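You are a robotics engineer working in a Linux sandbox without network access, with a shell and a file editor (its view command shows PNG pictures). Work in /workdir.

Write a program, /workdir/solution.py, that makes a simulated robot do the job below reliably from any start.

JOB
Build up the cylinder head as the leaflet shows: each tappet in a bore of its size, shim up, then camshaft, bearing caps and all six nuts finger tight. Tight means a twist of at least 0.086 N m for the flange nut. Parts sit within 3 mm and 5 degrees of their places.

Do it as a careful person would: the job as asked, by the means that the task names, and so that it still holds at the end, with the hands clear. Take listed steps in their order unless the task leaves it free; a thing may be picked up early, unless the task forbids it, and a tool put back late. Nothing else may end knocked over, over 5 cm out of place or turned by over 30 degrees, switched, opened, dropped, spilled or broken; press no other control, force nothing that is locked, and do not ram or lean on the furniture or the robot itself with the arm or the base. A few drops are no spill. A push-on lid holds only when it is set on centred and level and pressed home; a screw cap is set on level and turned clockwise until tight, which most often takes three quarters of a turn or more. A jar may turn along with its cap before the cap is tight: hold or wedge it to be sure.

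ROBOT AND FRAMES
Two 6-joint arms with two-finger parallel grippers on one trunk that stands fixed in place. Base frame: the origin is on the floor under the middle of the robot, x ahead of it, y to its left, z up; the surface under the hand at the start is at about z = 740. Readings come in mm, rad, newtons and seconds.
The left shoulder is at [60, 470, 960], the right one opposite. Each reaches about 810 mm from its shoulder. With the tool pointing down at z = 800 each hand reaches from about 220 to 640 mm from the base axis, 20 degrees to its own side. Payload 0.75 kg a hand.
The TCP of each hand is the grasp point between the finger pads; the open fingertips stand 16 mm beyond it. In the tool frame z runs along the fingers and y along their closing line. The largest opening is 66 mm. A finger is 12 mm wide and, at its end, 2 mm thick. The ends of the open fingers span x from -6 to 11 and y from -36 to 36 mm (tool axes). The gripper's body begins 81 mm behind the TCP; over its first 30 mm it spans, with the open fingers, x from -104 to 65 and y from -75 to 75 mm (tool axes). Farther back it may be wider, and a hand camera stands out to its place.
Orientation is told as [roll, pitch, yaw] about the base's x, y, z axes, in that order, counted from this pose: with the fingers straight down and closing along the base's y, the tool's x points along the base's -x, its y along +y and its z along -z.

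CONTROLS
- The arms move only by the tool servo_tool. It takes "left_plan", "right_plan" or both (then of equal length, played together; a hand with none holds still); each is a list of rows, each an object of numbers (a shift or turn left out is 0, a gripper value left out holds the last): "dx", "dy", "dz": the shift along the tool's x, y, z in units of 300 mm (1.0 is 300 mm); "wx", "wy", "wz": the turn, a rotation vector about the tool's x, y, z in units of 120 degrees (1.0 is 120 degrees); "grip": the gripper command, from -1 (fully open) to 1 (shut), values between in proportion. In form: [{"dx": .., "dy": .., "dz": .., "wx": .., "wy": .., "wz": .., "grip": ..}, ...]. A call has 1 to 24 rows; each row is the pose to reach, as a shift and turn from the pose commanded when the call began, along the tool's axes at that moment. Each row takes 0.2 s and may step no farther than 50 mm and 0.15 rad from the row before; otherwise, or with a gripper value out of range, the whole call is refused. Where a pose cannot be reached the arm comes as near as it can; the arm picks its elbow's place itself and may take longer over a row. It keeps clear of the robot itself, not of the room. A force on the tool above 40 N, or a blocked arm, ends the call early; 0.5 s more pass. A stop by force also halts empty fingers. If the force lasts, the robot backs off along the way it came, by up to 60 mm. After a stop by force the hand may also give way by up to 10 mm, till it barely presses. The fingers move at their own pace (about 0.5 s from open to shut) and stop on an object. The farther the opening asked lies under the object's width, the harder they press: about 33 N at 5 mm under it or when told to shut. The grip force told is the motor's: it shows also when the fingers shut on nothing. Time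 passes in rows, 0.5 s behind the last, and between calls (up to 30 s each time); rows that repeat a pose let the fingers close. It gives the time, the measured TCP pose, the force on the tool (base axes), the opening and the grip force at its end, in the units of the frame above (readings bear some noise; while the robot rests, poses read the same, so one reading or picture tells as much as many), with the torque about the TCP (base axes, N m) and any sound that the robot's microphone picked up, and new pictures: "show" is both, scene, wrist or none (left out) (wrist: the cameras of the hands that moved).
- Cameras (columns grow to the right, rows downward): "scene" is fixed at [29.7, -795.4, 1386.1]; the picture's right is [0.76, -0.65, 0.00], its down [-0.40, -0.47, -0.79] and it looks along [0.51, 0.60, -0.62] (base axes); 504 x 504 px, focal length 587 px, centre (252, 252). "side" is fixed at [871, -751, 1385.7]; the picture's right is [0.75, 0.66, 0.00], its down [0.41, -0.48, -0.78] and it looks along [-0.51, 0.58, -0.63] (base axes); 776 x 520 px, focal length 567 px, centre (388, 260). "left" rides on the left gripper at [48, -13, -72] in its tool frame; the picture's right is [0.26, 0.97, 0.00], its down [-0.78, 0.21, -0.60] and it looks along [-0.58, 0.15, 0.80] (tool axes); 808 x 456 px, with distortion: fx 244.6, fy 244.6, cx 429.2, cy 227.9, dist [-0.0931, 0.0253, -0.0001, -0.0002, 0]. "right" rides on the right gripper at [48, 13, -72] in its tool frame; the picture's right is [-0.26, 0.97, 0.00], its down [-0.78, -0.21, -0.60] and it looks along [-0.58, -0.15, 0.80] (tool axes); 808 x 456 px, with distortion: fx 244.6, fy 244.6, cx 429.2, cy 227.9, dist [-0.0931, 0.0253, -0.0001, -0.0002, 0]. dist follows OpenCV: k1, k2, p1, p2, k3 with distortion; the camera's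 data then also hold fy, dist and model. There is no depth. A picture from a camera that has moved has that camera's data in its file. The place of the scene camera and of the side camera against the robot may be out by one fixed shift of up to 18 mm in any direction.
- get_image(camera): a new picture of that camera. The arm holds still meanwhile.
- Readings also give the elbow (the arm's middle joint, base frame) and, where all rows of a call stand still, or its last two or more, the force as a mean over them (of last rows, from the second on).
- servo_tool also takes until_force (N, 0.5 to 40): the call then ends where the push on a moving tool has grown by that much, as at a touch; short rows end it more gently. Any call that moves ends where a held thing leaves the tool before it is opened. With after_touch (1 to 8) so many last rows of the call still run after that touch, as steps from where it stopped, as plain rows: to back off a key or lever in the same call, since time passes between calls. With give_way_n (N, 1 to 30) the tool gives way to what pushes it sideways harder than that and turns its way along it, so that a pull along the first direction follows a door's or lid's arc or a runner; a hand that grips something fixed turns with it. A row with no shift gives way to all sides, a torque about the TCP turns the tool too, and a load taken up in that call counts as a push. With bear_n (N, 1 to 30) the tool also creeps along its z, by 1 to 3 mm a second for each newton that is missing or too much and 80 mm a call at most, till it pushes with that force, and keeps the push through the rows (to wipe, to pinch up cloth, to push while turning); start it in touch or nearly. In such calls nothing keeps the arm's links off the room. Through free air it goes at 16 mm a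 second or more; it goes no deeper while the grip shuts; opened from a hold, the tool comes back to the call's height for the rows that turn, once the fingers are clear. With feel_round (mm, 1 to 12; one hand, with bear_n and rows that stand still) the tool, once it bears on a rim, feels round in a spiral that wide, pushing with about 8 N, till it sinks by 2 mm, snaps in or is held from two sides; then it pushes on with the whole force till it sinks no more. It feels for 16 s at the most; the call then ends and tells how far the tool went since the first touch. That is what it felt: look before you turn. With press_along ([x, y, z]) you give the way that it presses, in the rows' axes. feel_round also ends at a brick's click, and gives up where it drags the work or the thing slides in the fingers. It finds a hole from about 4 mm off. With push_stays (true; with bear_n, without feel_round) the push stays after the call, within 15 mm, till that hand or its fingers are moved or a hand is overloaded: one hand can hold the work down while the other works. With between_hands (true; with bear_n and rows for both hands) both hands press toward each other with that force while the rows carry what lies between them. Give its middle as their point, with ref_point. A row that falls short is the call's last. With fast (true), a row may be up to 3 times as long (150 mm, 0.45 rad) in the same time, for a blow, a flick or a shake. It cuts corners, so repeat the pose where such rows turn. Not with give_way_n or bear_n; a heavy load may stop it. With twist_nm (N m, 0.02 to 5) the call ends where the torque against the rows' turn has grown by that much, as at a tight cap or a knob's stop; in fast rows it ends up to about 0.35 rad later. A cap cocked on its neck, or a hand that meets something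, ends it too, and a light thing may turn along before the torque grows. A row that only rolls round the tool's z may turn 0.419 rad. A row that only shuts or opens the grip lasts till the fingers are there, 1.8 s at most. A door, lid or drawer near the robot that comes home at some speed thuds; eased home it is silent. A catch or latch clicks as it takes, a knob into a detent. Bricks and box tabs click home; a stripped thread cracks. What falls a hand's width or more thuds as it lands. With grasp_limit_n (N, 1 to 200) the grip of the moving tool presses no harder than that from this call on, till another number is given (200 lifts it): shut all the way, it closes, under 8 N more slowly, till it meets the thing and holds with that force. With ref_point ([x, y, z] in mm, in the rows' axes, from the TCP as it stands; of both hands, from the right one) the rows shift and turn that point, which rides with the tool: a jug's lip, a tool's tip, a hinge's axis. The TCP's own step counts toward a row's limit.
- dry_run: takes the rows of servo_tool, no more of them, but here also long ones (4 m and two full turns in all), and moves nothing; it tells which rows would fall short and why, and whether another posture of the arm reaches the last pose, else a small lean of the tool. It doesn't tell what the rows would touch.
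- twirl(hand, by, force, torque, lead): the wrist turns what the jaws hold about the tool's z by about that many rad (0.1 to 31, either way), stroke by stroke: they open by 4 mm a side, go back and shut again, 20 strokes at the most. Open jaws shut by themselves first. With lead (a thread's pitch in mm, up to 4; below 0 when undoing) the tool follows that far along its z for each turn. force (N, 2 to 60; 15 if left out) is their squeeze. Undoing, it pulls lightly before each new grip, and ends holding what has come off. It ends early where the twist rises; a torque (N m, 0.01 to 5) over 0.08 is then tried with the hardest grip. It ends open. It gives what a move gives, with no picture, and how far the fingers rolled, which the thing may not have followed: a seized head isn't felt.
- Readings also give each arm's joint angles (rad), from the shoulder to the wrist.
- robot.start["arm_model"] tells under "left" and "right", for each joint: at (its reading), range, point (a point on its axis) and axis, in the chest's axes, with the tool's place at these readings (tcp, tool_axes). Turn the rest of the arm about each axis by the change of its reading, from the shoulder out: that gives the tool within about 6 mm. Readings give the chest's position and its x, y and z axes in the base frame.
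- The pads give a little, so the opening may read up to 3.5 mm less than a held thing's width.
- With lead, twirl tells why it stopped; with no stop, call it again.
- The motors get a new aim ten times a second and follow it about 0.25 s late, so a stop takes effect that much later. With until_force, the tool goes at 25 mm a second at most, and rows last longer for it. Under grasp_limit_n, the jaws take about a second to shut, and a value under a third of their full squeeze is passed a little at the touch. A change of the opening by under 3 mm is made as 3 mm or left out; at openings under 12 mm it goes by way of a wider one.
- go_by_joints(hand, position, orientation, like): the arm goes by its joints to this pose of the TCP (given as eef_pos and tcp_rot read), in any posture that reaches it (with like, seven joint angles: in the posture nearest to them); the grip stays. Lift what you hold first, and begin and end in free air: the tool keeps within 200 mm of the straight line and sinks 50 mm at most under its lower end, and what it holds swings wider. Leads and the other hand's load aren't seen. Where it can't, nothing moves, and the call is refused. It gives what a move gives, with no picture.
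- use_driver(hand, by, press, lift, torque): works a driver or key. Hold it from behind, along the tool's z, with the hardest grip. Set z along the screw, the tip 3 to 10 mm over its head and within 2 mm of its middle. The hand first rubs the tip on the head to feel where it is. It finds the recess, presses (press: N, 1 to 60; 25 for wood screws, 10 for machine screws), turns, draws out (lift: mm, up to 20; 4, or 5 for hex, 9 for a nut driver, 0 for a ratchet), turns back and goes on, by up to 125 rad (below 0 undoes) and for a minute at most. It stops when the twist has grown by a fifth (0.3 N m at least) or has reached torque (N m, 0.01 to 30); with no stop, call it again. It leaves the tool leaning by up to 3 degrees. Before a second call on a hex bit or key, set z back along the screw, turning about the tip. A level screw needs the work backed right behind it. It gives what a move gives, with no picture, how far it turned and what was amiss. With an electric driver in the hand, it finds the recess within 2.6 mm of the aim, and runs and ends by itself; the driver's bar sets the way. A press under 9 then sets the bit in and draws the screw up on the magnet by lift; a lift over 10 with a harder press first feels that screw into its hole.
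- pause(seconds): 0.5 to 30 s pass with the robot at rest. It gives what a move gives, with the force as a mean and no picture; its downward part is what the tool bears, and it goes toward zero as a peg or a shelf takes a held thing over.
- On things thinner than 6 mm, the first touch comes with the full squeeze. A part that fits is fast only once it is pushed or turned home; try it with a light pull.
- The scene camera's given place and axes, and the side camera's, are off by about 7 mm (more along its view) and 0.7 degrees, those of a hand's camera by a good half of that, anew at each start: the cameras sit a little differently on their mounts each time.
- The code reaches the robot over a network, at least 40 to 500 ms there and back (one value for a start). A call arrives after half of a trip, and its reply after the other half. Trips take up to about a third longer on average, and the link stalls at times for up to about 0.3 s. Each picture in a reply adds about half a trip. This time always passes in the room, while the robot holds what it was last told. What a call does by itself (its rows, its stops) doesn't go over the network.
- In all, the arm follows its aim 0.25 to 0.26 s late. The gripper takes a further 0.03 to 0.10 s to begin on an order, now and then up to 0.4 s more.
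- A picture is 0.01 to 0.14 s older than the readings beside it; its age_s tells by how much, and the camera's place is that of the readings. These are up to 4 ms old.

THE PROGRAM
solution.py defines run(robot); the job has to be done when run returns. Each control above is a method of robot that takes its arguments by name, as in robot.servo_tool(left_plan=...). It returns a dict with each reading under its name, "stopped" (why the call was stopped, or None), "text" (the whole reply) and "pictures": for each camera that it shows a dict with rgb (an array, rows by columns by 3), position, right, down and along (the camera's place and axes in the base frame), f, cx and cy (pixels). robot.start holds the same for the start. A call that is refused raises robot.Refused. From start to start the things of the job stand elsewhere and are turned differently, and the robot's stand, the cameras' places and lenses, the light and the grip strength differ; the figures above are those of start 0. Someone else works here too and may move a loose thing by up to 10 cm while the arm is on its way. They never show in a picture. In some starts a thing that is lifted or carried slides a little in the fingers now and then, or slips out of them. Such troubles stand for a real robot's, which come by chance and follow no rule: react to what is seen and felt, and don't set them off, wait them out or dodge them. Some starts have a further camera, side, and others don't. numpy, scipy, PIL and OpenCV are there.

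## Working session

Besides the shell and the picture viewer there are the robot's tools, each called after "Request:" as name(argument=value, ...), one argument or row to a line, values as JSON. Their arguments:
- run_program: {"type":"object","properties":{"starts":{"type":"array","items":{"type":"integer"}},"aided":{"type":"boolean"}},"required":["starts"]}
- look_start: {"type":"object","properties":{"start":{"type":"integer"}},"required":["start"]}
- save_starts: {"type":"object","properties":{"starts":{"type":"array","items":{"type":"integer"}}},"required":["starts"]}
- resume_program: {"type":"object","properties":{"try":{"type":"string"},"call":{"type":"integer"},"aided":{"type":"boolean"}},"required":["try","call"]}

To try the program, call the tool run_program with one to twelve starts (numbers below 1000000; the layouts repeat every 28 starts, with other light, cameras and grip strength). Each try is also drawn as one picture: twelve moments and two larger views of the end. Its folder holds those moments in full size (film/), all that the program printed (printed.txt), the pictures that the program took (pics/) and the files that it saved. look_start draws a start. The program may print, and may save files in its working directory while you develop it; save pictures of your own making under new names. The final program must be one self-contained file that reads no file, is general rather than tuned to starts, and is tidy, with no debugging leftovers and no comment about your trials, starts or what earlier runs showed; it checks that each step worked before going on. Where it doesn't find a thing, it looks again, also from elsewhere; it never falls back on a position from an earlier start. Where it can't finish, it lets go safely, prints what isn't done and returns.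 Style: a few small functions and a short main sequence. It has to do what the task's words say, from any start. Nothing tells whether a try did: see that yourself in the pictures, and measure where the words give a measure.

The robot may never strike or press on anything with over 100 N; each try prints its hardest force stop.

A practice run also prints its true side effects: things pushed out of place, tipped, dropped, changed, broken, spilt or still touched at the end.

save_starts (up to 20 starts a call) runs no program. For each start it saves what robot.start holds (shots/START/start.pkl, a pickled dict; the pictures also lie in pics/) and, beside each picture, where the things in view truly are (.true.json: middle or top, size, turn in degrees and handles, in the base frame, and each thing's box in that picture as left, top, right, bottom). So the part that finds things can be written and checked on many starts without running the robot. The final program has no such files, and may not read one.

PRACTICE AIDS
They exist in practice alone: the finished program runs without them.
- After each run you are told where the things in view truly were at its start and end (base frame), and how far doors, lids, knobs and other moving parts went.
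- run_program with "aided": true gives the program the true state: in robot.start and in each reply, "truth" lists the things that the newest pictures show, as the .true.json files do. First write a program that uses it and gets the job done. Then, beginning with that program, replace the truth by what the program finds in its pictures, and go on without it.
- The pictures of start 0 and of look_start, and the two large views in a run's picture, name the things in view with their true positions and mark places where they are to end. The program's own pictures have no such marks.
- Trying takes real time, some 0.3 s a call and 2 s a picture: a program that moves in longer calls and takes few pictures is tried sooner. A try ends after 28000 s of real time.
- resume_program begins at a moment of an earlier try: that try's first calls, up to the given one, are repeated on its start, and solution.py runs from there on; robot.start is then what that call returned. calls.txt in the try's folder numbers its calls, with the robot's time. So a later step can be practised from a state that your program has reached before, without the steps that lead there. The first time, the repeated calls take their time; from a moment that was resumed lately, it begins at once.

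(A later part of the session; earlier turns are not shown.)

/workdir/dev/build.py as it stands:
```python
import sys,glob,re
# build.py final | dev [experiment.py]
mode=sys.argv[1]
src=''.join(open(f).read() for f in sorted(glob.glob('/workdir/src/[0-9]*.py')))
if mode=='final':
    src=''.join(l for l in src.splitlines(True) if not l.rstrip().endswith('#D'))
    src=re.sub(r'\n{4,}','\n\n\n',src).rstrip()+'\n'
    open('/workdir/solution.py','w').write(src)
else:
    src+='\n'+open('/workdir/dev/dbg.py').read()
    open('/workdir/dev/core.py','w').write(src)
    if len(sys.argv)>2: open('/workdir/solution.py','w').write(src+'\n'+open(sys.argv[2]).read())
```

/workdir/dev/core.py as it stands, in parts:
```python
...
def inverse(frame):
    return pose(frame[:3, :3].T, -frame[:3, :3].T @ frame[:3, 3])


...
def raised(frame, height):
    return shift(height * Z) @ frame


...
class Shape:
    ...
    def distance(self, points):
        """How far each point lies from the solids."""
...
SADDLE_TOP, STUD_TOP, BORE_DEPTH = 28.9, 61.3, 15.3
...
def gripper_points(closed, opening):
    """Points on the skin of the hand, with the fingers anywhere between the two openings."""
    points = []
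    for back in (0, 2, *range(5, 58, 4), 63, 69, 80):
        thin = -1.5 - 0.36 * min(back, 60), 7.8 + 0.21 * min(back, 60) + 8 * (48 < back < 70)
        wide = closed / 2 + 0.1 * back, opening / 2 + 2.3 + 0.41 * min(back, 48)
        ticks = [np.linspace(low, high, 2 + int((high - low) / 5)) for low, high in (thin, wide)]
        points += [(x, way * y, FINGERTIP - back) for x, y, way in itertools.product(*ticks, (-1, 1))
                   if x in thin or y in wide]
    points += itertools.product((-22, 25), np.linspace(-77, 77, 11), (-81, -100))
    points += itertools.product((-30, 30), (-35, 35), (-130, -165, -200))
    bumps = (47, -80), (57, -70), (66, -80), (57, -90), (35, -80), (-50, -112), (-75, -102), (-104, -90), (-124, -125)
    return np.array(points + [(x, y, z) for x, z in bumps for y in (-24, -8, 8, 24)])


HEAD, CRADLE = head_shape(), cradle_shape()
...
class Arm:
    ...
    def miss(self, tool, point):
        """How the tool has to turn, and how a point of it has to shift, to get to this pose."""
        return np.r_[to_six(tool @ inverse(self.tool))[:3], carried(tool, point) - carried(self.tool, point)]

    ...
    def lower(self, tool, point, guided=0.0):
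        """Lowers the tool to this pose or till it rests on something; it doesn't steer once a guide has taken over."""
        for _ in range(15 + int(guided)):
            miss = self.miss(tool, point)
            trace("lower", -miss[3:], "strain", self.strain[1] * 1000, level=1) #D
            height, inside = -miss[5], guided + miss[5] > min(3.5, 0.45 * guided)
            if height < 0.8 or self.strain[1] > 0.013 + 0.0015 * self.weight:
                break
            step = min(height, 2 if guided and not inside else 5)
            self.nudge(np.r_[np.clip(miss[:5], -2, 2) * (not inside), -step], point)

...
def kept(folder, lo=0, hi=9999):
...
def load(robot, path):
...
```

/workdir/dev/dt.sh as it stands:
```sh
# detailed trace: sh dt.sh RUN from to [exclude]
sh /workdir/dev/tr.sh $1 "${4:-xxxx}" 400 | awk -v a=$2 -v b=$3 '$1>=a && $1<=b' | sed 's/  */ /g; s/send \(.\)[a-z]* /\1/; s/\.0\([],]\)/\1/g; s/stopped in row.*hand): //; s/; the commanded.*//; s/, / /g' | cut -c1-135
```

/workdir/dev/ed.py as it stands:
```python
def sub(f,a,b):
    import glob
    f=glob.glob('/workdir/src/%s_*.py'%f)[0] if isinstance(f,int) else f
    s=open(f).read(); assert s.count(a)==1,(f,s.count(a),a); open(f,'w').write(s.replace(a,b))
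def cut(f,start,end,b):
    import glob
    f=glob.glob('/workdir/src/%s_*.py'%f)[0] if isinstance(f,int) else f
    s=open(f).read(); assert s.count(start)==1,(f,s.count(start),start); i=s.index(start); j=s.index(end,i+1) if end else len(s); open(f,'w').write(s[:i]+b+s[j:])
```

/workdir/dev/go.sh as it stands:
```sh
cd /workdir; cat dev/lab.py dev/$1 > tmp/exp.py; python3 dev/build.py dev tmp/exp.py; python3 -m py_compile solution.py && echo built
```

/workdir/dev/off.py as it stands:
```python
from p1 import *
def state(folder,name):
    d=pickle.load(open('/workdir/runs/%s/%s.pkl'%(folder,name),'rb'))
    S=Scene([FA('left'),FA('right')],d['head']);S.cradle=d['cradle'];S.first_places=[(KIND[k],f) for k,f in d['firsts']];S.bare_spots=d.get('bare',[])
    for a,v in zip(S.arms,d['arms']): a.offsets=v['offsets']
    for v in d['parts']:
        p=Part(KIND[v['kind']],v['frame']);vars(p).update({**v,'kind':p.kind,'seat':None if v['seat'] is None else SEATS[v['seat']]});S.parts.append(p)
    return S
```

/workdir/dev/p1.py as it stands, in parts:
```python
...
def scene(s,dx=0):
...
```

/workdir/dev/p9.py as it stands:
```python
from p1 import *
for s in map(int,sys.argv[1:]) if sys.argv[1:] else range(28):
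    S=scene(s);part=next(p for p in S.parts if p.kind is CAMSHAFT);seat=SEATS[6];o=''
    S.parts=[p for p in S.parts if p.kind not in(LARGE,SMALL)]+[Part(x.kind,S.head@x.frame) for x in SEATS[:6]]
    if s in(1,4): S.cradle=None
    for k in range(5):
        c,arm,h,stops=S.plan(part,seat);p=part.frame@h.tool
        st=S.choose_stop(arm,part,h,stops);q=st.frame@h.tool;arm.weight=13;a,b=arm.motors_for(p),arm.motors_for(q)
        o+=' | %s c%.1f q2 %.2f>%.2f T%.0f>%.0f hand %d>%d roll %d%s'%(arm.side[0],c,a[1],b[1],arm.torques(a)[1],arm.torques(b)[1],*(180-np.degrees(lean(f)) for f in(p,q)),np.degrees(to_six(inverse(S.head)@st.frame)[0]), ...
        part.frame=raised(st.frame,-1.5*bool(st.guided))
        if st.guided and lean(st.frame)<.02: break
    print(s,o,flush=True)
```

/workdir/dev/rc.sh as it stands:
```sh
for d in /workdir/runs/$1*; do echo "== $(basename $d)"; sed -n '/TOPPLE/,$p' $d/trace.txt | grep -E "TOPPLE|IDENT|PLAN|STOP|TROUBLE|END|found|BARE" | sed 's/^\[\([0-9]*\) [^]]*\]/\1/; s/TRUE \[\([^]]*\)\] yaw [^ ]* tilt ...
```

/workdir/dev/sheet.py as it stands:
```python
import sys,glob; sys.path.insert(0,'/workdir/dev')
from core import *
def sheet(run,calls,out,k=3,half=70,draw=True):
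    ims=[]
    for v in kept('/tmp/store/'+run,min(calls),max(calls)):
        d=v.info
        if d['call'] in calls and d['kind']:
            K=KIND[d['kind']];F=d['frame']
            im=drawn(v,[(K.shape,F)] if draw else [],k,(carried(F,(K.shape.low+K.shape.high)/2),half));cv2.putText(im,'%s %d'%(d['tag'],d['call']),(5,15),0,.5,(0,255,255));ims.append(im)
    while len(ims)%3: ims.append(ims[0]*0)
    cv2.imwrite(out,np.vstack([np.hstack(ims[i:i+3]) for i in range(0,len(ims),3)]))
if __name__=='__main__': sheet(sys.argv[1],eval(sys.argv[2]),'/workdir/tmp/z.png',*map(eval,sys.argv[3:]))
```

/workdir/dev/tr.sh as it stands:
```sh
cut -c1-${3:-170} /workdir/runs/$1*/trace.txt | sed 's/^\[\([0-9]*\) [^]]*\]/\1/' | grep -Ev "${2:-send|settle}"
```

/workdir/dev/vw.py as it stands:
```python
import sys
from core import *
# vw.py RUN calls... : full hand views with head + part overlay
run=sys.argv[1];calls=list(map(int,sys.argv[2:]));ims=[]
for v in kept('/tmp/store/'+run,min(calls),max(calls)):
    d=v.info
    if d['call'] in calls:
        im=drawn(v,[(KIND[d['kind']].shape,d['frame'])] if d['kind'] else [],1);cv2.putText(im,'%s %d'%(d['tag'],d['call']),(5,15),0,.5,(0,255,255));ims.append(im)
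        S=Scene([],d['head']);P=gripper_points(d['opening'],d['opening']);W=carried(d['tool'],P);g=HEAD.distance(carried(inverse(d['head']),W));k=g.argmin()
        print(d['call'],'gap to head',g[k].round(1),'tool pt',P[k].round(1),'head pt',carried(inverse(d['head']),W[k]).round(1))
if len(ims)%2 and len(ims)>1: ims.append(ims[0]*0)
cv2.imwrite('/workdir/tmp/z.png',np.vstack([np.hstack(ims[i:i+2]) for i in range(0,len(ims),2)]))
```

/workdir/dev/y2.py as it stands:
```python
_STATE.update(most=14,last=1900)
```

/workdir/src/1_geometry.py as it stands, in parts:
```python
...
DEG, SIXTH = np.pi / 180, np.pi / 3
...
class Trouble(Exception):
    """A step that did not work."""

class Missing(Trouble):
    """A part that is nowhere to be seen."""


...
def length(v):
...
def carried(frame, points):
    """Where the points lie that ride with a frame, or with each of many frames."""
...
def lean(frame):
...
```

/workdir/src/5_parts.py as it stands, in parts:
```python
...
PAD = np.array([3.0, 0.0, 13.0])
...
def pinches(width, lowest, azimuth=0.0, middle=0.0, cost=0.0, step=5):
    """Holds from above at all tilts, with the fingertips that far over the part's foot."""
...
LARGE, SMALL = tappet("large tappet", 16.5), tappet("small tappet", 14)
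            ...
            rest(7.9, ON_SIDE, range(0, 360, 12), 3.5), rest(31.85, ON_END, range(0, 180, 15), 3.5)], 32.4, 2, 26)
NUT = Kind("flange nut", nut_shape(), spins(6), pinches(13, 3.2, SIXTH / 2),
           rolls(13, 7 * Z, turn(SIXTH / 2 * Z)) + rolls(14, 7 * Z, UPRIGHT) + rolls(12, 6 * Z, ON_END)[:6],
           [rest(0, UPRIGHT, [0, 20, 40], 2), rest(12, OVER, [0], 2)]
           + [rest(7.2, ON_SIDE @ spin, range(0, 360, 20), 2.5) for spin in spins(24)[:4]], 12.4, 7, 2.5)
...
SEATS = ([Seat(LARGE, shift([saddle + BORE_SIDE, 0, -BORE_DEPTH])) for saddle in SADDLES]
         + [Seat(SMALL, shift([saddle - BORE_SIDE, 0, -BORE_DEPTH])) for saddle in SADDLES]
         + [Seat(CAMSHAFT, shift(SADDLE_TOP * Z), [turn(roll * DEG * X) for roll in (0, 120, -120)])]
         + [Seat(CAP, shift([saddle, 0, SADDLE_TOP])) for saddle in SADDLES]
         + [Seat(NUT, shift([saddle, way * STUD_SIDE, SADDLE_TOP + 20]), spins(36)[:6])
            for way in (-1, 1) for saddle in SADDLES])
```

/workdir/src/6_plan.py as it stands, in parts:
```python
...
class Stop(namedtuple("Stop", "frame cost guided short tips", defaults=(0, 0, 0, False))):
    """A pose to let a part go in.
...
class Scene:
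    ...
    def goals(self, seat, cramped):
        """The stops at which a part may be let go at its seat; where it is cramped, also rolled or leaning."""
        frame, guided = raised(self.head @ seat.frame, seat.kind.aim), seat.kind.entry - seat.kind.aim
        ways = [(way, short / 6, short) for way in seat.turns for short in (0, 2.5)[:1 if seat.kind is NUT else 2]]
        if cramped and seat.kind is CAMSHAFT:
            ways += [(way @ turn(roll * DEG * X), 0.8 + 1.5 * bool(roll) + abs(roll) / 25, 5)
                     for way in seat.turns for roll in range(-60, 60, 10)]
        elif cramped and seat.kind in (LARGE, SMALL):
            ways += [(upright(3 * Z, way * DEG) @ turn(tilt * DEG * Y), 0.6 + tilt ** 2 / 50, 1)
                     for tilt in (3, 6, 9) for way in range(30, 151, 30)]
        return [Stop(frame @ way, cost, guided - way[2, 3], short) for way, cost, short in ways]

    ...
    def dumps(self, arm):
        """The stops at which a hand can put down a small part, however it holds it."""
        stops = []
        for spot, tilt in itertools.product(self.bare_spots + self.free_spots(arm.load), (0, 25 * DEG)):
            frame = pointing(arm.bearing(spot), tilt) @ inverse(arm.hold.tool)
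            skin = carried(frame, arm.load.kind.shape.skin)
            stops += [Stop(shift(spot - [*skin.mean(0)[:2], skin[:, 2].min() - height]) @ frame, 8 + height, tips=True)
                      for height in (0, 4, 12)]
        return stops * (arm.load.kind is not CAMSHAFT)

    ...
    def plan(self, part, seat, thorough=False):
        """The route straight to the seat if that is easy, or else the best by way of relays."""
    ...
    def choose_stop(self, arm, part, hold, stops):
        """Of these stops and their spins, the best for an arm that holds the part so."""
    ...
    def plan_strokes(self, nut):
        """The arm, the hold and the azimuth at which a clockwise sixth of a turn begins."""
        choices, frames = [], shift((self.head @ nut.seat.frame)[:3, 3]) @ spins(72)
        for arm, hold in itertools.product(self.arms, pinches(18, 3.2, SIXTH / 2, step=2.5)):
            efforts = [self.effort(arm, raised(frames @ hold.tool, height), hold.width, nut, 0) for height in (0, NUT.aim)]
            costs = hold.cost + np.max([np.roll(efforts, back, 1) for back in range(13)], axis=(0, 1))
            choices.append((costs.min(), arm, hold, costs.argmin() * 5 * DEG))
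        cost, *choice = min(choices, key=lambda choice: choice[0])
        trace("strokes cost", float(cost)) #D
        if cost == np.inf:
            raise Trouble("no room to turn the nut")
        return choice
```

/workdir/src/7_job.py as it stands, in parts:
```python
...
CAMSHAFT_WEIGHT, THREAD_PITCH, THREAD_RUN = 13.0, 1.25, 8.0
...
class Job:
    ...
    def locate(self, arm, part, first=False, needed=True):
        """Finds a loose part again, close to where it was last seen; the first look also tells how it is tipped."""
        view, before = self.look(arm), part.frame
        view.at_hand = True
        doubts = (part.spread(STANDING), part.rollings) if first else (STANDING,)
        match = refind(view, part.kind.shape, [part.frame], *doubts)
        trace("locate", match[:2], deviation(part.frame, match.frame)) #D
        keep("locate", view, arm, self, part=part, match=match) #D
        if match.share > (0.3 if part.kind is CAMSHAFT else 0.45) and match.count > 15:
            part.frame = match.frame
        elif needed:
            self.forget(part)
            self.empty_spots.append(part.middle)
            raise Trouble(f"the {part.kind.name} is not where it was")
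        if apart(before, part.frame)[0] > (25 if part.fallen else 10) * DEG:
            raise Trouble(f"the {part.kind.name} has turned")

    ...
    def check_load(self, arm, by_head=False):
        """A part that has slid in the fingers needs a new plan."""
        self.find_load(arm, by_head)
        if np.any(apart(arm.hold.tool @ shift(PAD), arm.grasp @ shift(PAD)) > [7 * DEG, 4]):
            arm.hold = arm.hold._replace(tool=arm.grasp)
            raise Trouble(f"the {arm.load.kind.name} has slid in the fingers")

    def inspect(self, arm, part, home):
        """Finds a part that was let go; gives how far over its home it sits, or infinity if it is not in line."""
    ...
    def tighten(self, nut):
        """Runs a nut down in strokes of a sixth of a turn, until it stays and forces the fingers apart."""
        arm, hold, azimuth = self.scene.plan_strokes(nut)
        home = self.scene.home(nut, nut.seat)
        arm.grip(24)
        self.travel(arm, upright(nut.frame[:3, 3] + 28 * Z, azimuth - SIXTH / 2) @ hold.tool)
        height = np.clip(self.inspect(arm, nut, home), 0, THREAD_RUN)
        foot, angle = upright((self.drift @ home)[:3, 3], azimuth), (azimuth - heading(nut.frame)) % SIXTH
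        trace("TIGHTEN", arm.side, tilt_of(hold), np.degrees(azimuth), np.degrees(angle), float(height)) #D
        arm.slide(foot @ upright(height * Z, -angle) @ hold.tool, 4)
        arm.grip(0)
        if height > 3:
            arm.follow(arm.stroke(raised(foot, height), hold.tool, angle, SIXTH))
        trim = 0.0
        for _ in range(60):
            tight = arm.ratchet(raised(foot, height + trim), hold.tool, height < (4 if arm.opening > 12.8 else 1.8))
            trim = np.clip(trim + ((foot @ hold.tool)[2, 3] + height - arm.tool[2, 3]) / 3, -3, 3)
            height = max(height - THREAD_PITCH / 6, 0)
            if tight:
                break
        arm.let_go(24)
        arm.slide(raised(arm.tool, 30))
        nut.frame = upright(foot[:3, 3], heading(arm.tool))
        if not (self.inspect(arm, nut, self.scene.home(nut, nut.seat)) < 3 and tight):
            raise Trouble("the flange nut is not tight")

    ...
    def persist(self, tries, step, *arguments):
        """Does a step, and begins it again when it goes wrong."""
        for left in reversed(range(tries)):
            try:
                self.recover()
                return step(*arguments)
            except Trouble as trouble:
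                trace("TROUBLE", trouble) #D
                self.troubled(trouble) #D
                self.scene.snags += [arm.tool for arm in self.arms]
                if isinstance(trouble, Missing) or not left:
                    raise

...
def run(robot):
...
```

```bash
cd /workdir; cat > tmp/e.py <<'E'
from ed import *
sub(7,'''        height = np.clip(self.inspect(arm, nut, home), 0, THREAD_RUN)
''','''        height = np.clip(1.25 * self.inspect(arm, nut, home), 0, THREAD_RUN)
''')
sub(6,"pinches(18, 3.2, SIXTH / 2, step=2.5)","pinches(18, 4.2, SIXTH / 2, step=2.5)")
sub(5,"pinches(13, 3.2, SIXTH / 2)","pinches(13, 3.8, SIXTH / 2)")
E
dev/py ../tmp/e.py; python3 dev/build.py dev; cat > tmp/a.py <<'E'
from off import *
S=state('036_start65','found');part=next(p for p in S.parts if p.kind is LARGE)
v=[v for v in kept('/tmp/store/036_start65',100,126) if v.info['tag']=='identify']
for w in v:
    part.frame=w.info['frame'];S.bare_spots=[np.array([400,400,742.])]
    R=S.plan(part,SEATS[0]);f=S.choose_stop(R.arm,part,R.hold,[Stop(part.frame)]).frame;t=f@R.hold.tool
    R.arm.load,R.arm.hold=part,R.hold;st=S.choose_stop(R.arm,part,R.hold,R.stops+S.dumps(R.arm))
    print(R.cost,R.arm.side,R.hold.width,carried(t,PAD),'hand',180-np.degrees(lean(t)),'skew',t[2,1],'->',st.frame[:3,3],np.degrees(lean(st.frame)),st.cost)
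E
dev/py ../tmp/a.py; dev/py p9.py 1 4 12
```

```text
0.3502028963771891 left 33.0 [443.87  15.93 824.73] hand 18.50168560963357 skew 0.2346566928246392 -> [405.83 206.94 769.39] 180.0 8
0.25385837049603266 left 33.0 [444.76  16.48 823.69] hand 15.45528086209373 skew 0.15139123876670105 -> [405.83 206.94 769.39] 180.0 8
0.9662668682811144 left 33.0 [444.15  15.08 826.37] hand 22.639302037547196 skew 0.24606420006236157 -> [405.83 206.94 769.39] 180.0 8
0.31624392078644914 left 33.0 [444.    16.13 824.86] hand 17.86891493047486 skew 0.20877939380084468 -> [405.83 206.94 769.39] 180.0 8
1  | r c6.2 q2 0.82>0.87 T16>15 hand 20>33 roll 169 | r c2.1 q2 0.79>0.45 T15>14 hand 22>31 roll 119 | r c1.0 q2 0.68>0.68 T15>15 hand 0>0 roll 119 | r c1.0 q2 0.68>0.68 T15>15 hand 0>0 roll 119 | r c1.0 q2 0.68>0.68 T15>15 hand 0>0 roll 119
4  | r c4.2 q2 0.68>0.89 T13>17 hand 47>40 roll -119 | l c2.0 q2 0.82>0.82 T16>16 hand 36>36 roll -119 | l c2.0 q2 0.82>0.82 T16>16 hand 36>36 roll -119 | l c2.0 q2 0.82>0.82 T16>16 hand 36>36 roll -119 | l c2.0 q2 0.82>0.82 T16>16 hand 36>36 roll -119
12  | l c5.2 q2 0.72>1.10 T15>19 hand 33>33 roll 0
```

```bash
cd /workdir; sh dev/dt.sh 036_start68 258 410 "centre|lower |head |cross|^[0-9]* *send" | sed 's/ F \[.*\]//; s/ off .*//; s/yaw [^ ]* //' | cut -c1-115;  sh dev/dt.sh 036_start68 366 373 "centre|lower |head |cross|locate"; dev/py sheet.py 036_start68 "(267,283,298,313,316,346,350,354,358)" 3 55
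```

```text
259 PLAN small tappet [566.6 38.9 812.6] right 1.88 tilt -40 
267 locate (12 0.17) [-0 -0 -0 -7.2 6.6 0.1]
267 LOST small tappet [566.6 38.9 812.6] TRUE [567 36 827] tilt 0
267 TROUBLE the small tappet is not where it was
274 found small tappet (93 0.99) 28.35 [566 39.6 825.8] 0.57 TRUE [567 36 827] tilt 0
276 LOST small tappet [566 39.7 812.3] TRUE [567 36 827] tilt 0
277 IDENTIFIED (65 0.93) 22.54 [566 40.2 826.6] 0.91 TRUE [567 36 827] tilt 0
277 PLAN small tappet [566.1 40.4 813.1] right 2.67 tilt -40 
283 locate (16 0.18) [-28.7 15.1 0.1 -16.3 -3.6 -0.6]
283 LOST small tappet [566.1 40.4 813.1] TRUE [567 36 827] tilt 0
283 TROUBLE the small tappet is not where it was
289 found small tappet (94 0.98) 30.38 [565.4 40.3 826.5] 0.74 TRUE [567 36 827] tilt 0
291 LOST small tappet [565.4 40.4 813] TRUE [567 36 827] tilt 0
292 IDENTIFIED (92 1.0) 33.2 [566.1 39.9 825.9] 0.67 TRUE [567 36 827] tilt 0
292 PLAN small tappet [566 40.1 812.4] right 3.48 tilt -40 
298 locate (20 0.24) [-1.2 -19.6 -0.5 9.6 -0.5 -1.1]
298 LOST small tappet [566 40.1 812.4] TRUE [567 36 827] tilt 0
298 TROUBLE the small tappet is not where it was
304 found small tappet (90 0.96) 28.88 [566.2 40.2 826.3] 0.75 TRUE [567 36 827] tilt 0
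306 LOST small tappet [566.1 40.4 812.8] TRUE [567 36 827] tilt 0
307 IDENTIFIED (93 0.99) 31.83 [565.5 39.9 826.5] 0.42 TRUE [567 36 827] tilt 0
307 PLAN small tappet [565.4 40 813] right 3.63 tilt 50 
312 locate (77 0.8) [-0 -0.1 -1.2 -0 -0.8 -0.2]
315 locate (82 0.85) [-0 -0 -0.1 0 -0.3 -0.1]
321 locate (78 0.81) [-0 0 0.4 0.3 0.1 -0]
321 grasp error [-0.3 0.4 -0.5 3.6 -0.8 1.8] TRUE [567 36 827] tilt 0
327 locate (81 0.84) [-0.1 -0.1 -1 0.5 -0.2 -0.4]
327 grasp error [0.4 0.2 0.6 0.4 0.7 -0.2] TRUE [567 36 827] tilt 0
328 shut 26.5 28
330 in hand (69 0.75) [-0.1 0.3 0.1 -0.7 -0.2 1.1] w 26.5 lean 1.04 TRUE [569 36 870] tilt 0
330 STOP seat [599.5 -32.1 805.1] lean 0.0 0 hand 50.76 50.0
334 in hand (64 0.7) [-0.2 0 0.2 -0.7 -0 0.8] w 26.5 lean 0.27 TRUE [600 -38 850] tilt 1
336 in hand (63 0.68) [-0.4 -0.3 0.5 -0.8 0 1] w 26.5 lean 1.0 TRUE [599 -37 835] tilt 1
338 in hand (66 0.71) [-0.5 -0.1 0.6 -0.7 0.1 0.9] w 26.5 lean 0.72 TRUE [600 -35 835] tilt 1
366 in hand (20 0.62) [0.7 -14.2 -1.1 -2.5 -0 4.5] w 26.5 lean 13.73 TRUE [602 -34 823] tilt 18
366 lowered [0.8 -0.7 1.2 10.4 -2 1.8]
369 inspect (35 0.88) [7.8 13 -23.8 -2.1 2.7 11.3] TRUE [601 -34 821] tilt 16
369 PLAN small tappet [596.9 -34.2 808.4] right 3.54 tilt 50 
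371 !! stopped the arm was blocked (hand on something outside)
371 TROUBLE the arm was blocked (hand on something outside)
375 PLAN small tappet [596.9 -34.2 808.4] right 5.14 tilt 50 
380 locate (81 0.84) [0.6 -1.3 -0.6 4.1 -0.5 -1]
383 locate (24 0.77) [-0.9 3.8 1.1 -0.3 -0.9 -0.2]
389 locate (30 1.0) [-0.2 -1.4 -0.1 -5.1 0.8 1.7]
389 grasp error [-1 0.9 -0.1 6.7 1.5 0.4] TRUE [601 -34 821] tilt 16
404 locate (26 1.0) [-0.1 -1.2 -0.1 -0 0.2 0]
404 grasp error [1.6 -4 -0.7 -2 -0.9 0.6] TRUE [601 -34 821] tilt 16
405 shut 26.9 28
407 in hand (45 0.85) [-1.3 9.1 1.3 3.1 -0.2 -3.6] w 26.5 lean 10.56 TRUE [593 -40 854] tilt 11
407 TROUBLE the small tappet has slid in the fingers
408 PLAN small tappet [589.9 -37.4 840.2] right 3.95 tilt 45 
408 STOP seat [599.5 -32.1 805.1] lean 0.0 0 hand 31.26 40.92
366 in hand (20 0.62) [0.7 -14.2 -1.1 -2.5 -0 4.5] w 26.5 lean 13.73 TRUE [602 -34 823] yaw -58.0 tilt 18 off [ 4.4 10. -2.2]
366 lowered [0.8 -0.7 1.2 10.4 -2 1.8]
367 r4 at [603.5 -30.5 845.1] e [0 -34 -3 8 -7 -7] q [534 1000 912 883 651 -1172] w 26.9 F [-9.3 -3.6 -1.1] 
368 r6 at [600.1 -32.6 848.2] e [-0 -101 -22 -10 11 8] q [534 992 901 829 689 -1093] w 30.4 F [13 8.1 -10.4] 
369 inspect (35 0.88) [7.8 13 -23.8 -2.1 2.7 11.3] TRUE [601 -34 821] yaw -57.0 tilt 16 off [-1.7 2.3 0.4]
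369 PLAN small tappet [596.9 -34.2 808.4] right 3.54 tilt 50 
370 r1 at [599.8 -32.8 848.4] e [-1 -100 -21 -1 8 -4] q [535 991 900 820 692 -1081] w 30.8 F [8.1 9 -16.2] 
371 !! stopped the arm was blocked (hand on something outside)
371 r6 at [588.2 -31.6 855.5] e [-9 -139 -42 -18 17 -9] q [544 985 854 722 796 -909] w 55.0 F [-5.1 -1.1 0.5] the arm was blocked (hand
371 TROUBLE the arm was blocked (hand on something outside)
```

View /workdir/tmp/z.png

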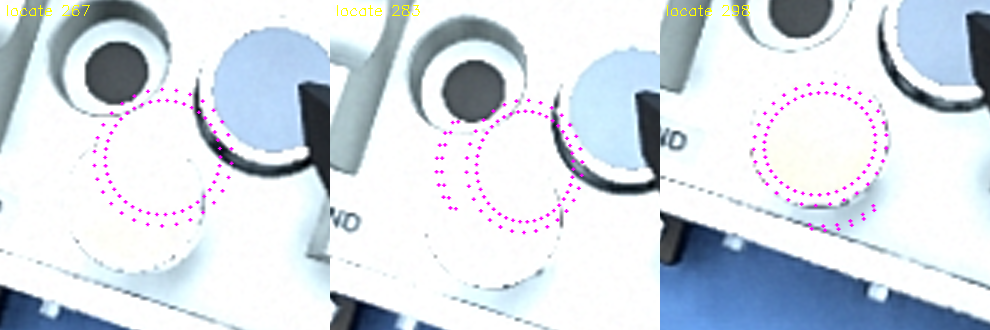

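```bash
cd /workdir; sh dev/dt.sh 036_start68 338 365 "centre|head |cross|locate" | awk '/lower/{printf "%s\n",$0; next} {printf "%s", $0}' | sed 's/[0-9]* lower//; s/ w 26.5//; s/ q \[[^]]*\]//' | cut -c1-130 | awk 'NR<14||NR%3==0'; dev/py vw.py 036_start68 338 366
```

```text
338 in hand (66 0.71) [-0.5 -0.1 0.6 -0.7 0.1 0.9] lean 0.72 TRUE [600 -35 835] yaw -55.0 tilt 1 off [-0.4 3.2 -0.6]339 r2 at [595
344 r2 at [597.3 -38.7 853.1] e [1 -8 -0 12 -2 -8] F [-2.2 -1.4 1.4]  [-0.1 -0.2 9.6] strain 1.53
345 r2 at [597.9 -38.1 852.8] e [2 -6 -14 5 -3 -6] F [-6.9 -4.3 1.6]  [0.8 0.3 9.3] strain 3.5
346 r2 at [596.1 -38.8 849.9] e [-2 -3 -6 5 4 2] F [-2.4 -1.4 2.5]  [-1.1 -0.5 6.4] strain 6.23
347 r2 at [597.4 -38.1 846.6] e [1 -10 -6 13 -13 -9] F [-8.3 -4.5 0.4]  [0 0.2 3.1] strain 0.06
348 r2 at [598.6 -36.9 846.9] e [2 -9 -7 11 -11 -12] F [-11.8 -7.5 3.1]  [1.3 1.5 3.4] strain 0.66
349 r2 at [599.3 -35.6 847.7] e [3 -6 -10 6 -11 -5] F [-11.7 -6.4 4.1]  [2.2 2.9 4.2] strain 3.23
350 r2 at [598.8 -36.5 847.4] e [-3 -33 4 1 6 -0] F [6.2 4.7 -0.8]  [1.4 2.2 4] strain 0.0
351 r2 at [598.9 -36.2 847.7] e [4 -3 -15 5 -10 -2] F [-8 -4.7 2.4]  [1.5 2.5 4.3] strain 6.19
352 r2 at [598.8 -36.6 847.3] e [-4 -34 7 0 6 -4] F [4.8 4.9 2]  [1.4 2 3.9] strain 0.0
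353 r2 at [599.5 -35.6 846.6] e [3 -8 -10 6 -8 1] F [-9.8 -6.5 3.4]  [2.2 3.1 3.2] strain 1.3
354 r2 at [599.9 -35.1 846.8] e [3 -5 -13 6 -9 -5] F [-11.2 -7.2 3.8]  [2.6 3.7 3.4] strain 5.08
355 r2 at [600.5 -34.2 846.5] e [3 -3 -10 7 -10 -6] F [-15.4 -10.6 6.4]  [3.2 4.7 3.1] strain 6.76
357 r2 at [602 -32.8 845.7] e [4 -5 -5 11 -17 -17] F [-20.7 -13.5 7.8]  [4.5 6.2 2.3] strain 5.04
360 r2 at [603.4 -30.8 845] e [2 -10 -7 9 -19 -10] F [-22.2 -14.8 5.9]  [5.9 8.2 1.6] strain 0.0
363 r2 at [603.5 -30.6 845] e [3 -2 -18 -6 -10 8] F [-6.8 -7.4 5.5]  [6 8.5 1.7] strain 8.1
338 gap to head 8.5 tool pt [ 3.2 15.6 16.8] head pt [-15.4  12.4  33.1]
366 gap to head 2.0 tool pt [ 0.8 17.6 11.8] head pt [-9.5  8.5 24.9]
```

View /workdir/tmp/z.png

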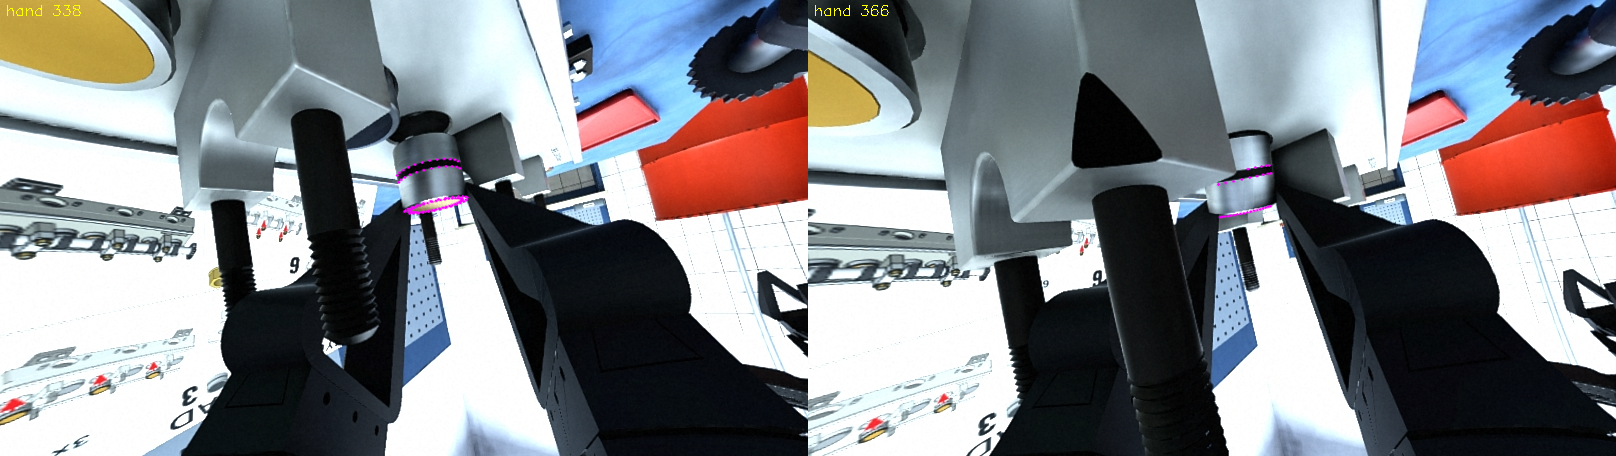

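```bash
cd /workdir; cat > tmp/a.py <<'E'
from core import *
for v in kept('/tmp/store/036_start68',338,366):
    d=v.info;P=gripper_points(26.5,26.5)
    for dz in ((0,-15,-18) if d['call']==338 else (0,)):
        T=raised(d['tool'],dz);W=carried(inverse(d['head'])@T,P);g=HEAD.distance(W);far=P[:,2]<-30;k=np.flatnonzero(far)[g[far].argmin()]
        print(d['call'],dz,[carried(inverse(T)@d['head'],[-92,s*23,STUD_TOP]).round() for s in(-1,1)],'saddle corner',carried(inverse(T)@d['head'],[-100,31.7,SADDLE_TOP]).round(),g[k].round(1),P[k])
E
dev/py ../tmp/a.py
```

```text
338 0 [array([ 17., -49., -43.]), array([ 29.,  -7., -58.])] saddle corner [ 61.  -3. -45.] 10.0 [ 26.93 -35.23 -36.2 ]
338 -15 [array([  5., -49., -53.]), array([ 18.,  -7., -68.])] saddle corner [ 50.  -3. -55.] 3.3 [ 26.09 -35.23 -32.2 ]
338 -18 [array([  3., -49., -55.]), array([ 16.,  -7., -70.])] saddle corner [ 48.  -3. -57.] 0.3 [ 26.09 -35.23 -32.2 ]
366 0 [array([ 11., -44., -61.]), array([ 24.,  -2., -74.])] saddle corner [ 56.   2. -62.] 4.0 [ 25.   0. -81.]
```

```bash
cd /workdir; cat > tmp/e.py <<'E'
from ed import *
sub(2,"""    points += itertools.product((-22, 25), np.linspace(-77, 77, 11), (-81, -100))
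""","""    points += itertools.product((-20, -5, 10, 25), (-18, -6, 6, 18), [-69])
    points += itertools.product((-22, 25), np.linspace(-77, 77, 11), (-81, -100))
""")
sub(4,'''"""Lowers the tool to this pose or till it rests on something; it doesn't steer once a guide has taken over."""''',
'''"""Lowers the tool to this pose or till it rests on something; it hardly steers once a guide has taken over."""''')
sub(4,"* (not inside), -step]","* (not inside or length(miss[3:5]) > 3), -step]")
sub(1,'''class Missing(Trouble):''','''class Surprise(Trouble):
    """A part that lies otherwise than planned for."""


class Missing(Trouble):''')
sub(7,'raise Trouble(f"the {part.kind.name} has turned")','raise Surprise(f"the {part.kind.name} has turned")')
sub(7,'raise Trouble(f"the {arm.load.kind.name} has slid','raise Surprise(f"the {arm.load.kind.name} has slid')
sub(7,"self.scene.snags += [arm.tool for arm in self.arms]","self.scene.snags += [arm.tool for arm in self.arms if not isinstance(trouble, Surprise)]")
sub(6,"ways = [(way, short / 6, short) for way in seat.turns for short in (0, 2.5)[:1 if seat.kind is NUT else 2]]",
"shorts = [0] if seat.kind is NUT else [0, 2.5]\n        ways = [(way, lean(way) + short / 6, short) for way in seat.turns for short in shorts]")
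sub(6,"0.8 + 1.5 * bool(roll) + abs(roll) / 25, 5)","lean(way) + 0.8 + 1.5 * bool(roll) + abs(roll) / 25, 5)")
sub(6,"for height in (0, 4, 12)]","for height in (0, 4, 12, 25)]")
E
dev/py ../tmp/e.py; python3 dev/build.py dev; (dev/py p1.py 12 21 > tmp/o1.txt 2>&1 &); dev/py p1.py 11 1; dev/py p9.py 4 | cut -c1-200; sleep 20; cat tmp/o1.txt
```

```text
11 [ 600. -110.] l50dr-20dr10/6 l50dr25(1.5)/9 l-40 l50dr-20 l50dr-20 l50dr-30 r15[25,25] r15 r20 r10cr45 r20R20 r30R30 r45R50 r10R10 r20R20 r35R35 567s
Still running in the background as job /tmp/bash_jobs.1000/9c8df270997e (pid 10971).
```

```bash
cd /workdir; kill -- -$(cat /tmp/bash_jobs.1000/9c8df270997e/pid); pkill -f p1.py; cat tmp/o1.txt; cat dev/py; ps aux --sort=-%cpu | head -5 | cut -c1-150; df -h /workdir /tmp | tail -2; sh dev/go.sh y2.py
```

```text
12 [600. -10.] l-25dr40(inf)/9 l-35 l-25 l-25dr-40 l45dr35 l30(2.1)/6 l15[33,33](inf) r25 r45 r-5cl25 r30R32 r45R50 r10cl35L35 r20R20 r35R38 r55L23 308s
21 [600.  40.] l50(1.1) l-30 l-20 l-35dr-30 l30(2.1)/6 l25(inf)/3 l15[33,33](inf) r35 r-15cl40 r0cl20 r40R42 r55L45 r5cl25L25 r30R28 r45L30 r15cl20L18 255s
#!/bin/sh
cd /workdir/dev; PYTHONPATH=/workdir/dev:$PYTHONPATH exec python3 "$@"
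USER       PID %CPU %MEM    VSZ   RSS TTY      STAT START   TIME COMMAND
agent    10978  104  0.0      0     0 ?        Z    14:09  10:11 [python3.13] <defunct>
root         1  0.6  0.3  67476 14220 ?        S<Ll 06:03   3:08 /process_api --firecracker-init --addr 0.0.0.0:2024 --max-ws-buffer-size 32768 --bloc
root      8838  0.4  0.0      0     0 ?        I    13:42   0:09 [kdamond.0]
/dev/vda        252G   13G   69G  16% /
/dev/vda        252G   13G   69G  16% /
built
```

```bash
cd /workdir; sed -n 1,149p src/2_shapes.py | grep -n "def distance" -A22; grep -n "def rod" -A22 src/2_shapes.py; grep -n "def box" -A8 src/2_shapes.py; for d in runs/036*; do tail -1 $d/trace.txt | cut -c1-24; done | tr '\n' ' '; cat > tmp/a.py <<'E'
from p1 import *
import cProfile,pstats
S=scene(11);p=[p for p in S.parts if p.kind is LARGE][0]
cProfile.run('S.plan(p,SEATS[1])','/tmp/prof');pstats.Stats('/tmp/prof').sort_stats('tottime').print_stats(8)
E
dev/py ../tmp/a.py | tail -16 | cut -c1-150
```

```text
138:    def distance(self, points):
139-        """How far each point lies from the solids."""
140-        gaps = [length(np.maximum(points @ normals.T - limits, 0)) for normals, limits in self.blocks]
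141-        for start, end, radius in self.rods:
142-            axis = unit(end - start)
143-            along = (points - start) @ axis
144-            across = length(points - start - along[..., None] * axis) - radius
145-            gaps.append(np.hypot(np.maximum(across, 0), np.maximum(np.maximum(-along, along - length(end - start)), 0)))
146-        return np.min(gaps, axis=0)
147-
148-
149-BENCH, PLATE, DECK = 740.0, 751.0, 814.0
72:    def rod(self, start, end, radius, sign=0, counts=None, corners=()):
73-        """A cylinder, or a prism with these corners; counts tells how many samples its sides and its two ends get."""
74-        start, end = np.array(start, float), np.array(end, float)
75-        self.rods.append((start, end, radius))
76-        girth = radius * (1 - unit(end - start))
77-        self.low, self.high = np.minimum(self.low, start - girth), np.maximum(self.high, end + girth)
78-        if counts:
79-            self.outlines.append((start, end, radius, sign, counts, corners))
80-
81-    @property
82-    def middle(self):
83-        return (self.low + self.high) / 2
84-
85-    @functools.cached_property
86-    def skin(self):
87-        """Points on the box that encloses the thing."""
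88-        ticks = [np.linspace(low, high, 2 + int((high - low) / 20)) for low, high in zip(self.low, self.high)]
89-        return np.array(list(itertools.product(*ticks)))
90-
91-    def samples(self, eye):
92-        rows = [np.reshape(self.edges, (-1, 13))]
93-        for start, end, radius, sign, counts, corners in self.outlines:
94-            axis = unit(end - start)
67:    def box(self, corner, opposite):
68-        low, high = np.minimum(corner, opposite), np.maximum(corner, opposite)
69-        self.blocks.append((np.r_[np.eye(3), -np.eye(3)], np.r_[high, -low]))
70-        self.low, self.high = np.minimum(self.low, low), np.maximum(self.high, high)
71-
72-    def rod(self, start, end, radius, sign=0, counts=None, corners=()):
73-        """A cylinder, or a prism with these corners; counts tells how many samples its sides and its two ends get."""
74-        start, end = np.array(start, float), np.array(end, float)
75-        self.rods.append((start, end, radius))
[1148 2524s c376] END 0 [1416 3156s c907] END 0 [405 1038s c1047] TROUBL [1080 2703s c378] END 0 [237 652s c324] TROUBLE  [1340 3235s c555] END 0 [1305 2917s c392] END 0 [1800 4093s c563] END 0 [1187 2046s c385] TROUBL [1175 2570s c326] END 0 [1273 3201s c353] END 0 [1153 2766s c254] END 0          325018 function calls (325010 primitive calls) in 19.276 seconds

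   Ordered by: internal time
   List reduced from 152 to 8 due to restriction <8>

   ncalls  tottime  percall  cumtime  percall filename:lineno(function)
      428    8.783    0.021   12.700    0.030 /workdir/dev/core.py:246(distance)
      168    3.810    0.023   18.075    0.108 /workdir/dev/core.py:1045(clearance)
     7092    2.432    0.000    2.432    0.000 {built-in method numpy._core._multiarray_umath.c_einsum}
    20872    1.261    0.000    1.261    0.000 {method 'reduce' of 'numpy.ufunc' objects}
     3820    0.999    0.000    1.031    0.000 /workdir/dev/core.py:73(carried)
      368    0.517    0.001    0.599    0.002 /workdir/dev/core.py:619(joint_angles)
     7092    0.360    0.000    2.821    0.000 /workdir/dev/core.py:35(length)
     9771    0.255    0.000    0.255    0.000 {built-in method numpy.arange}
```

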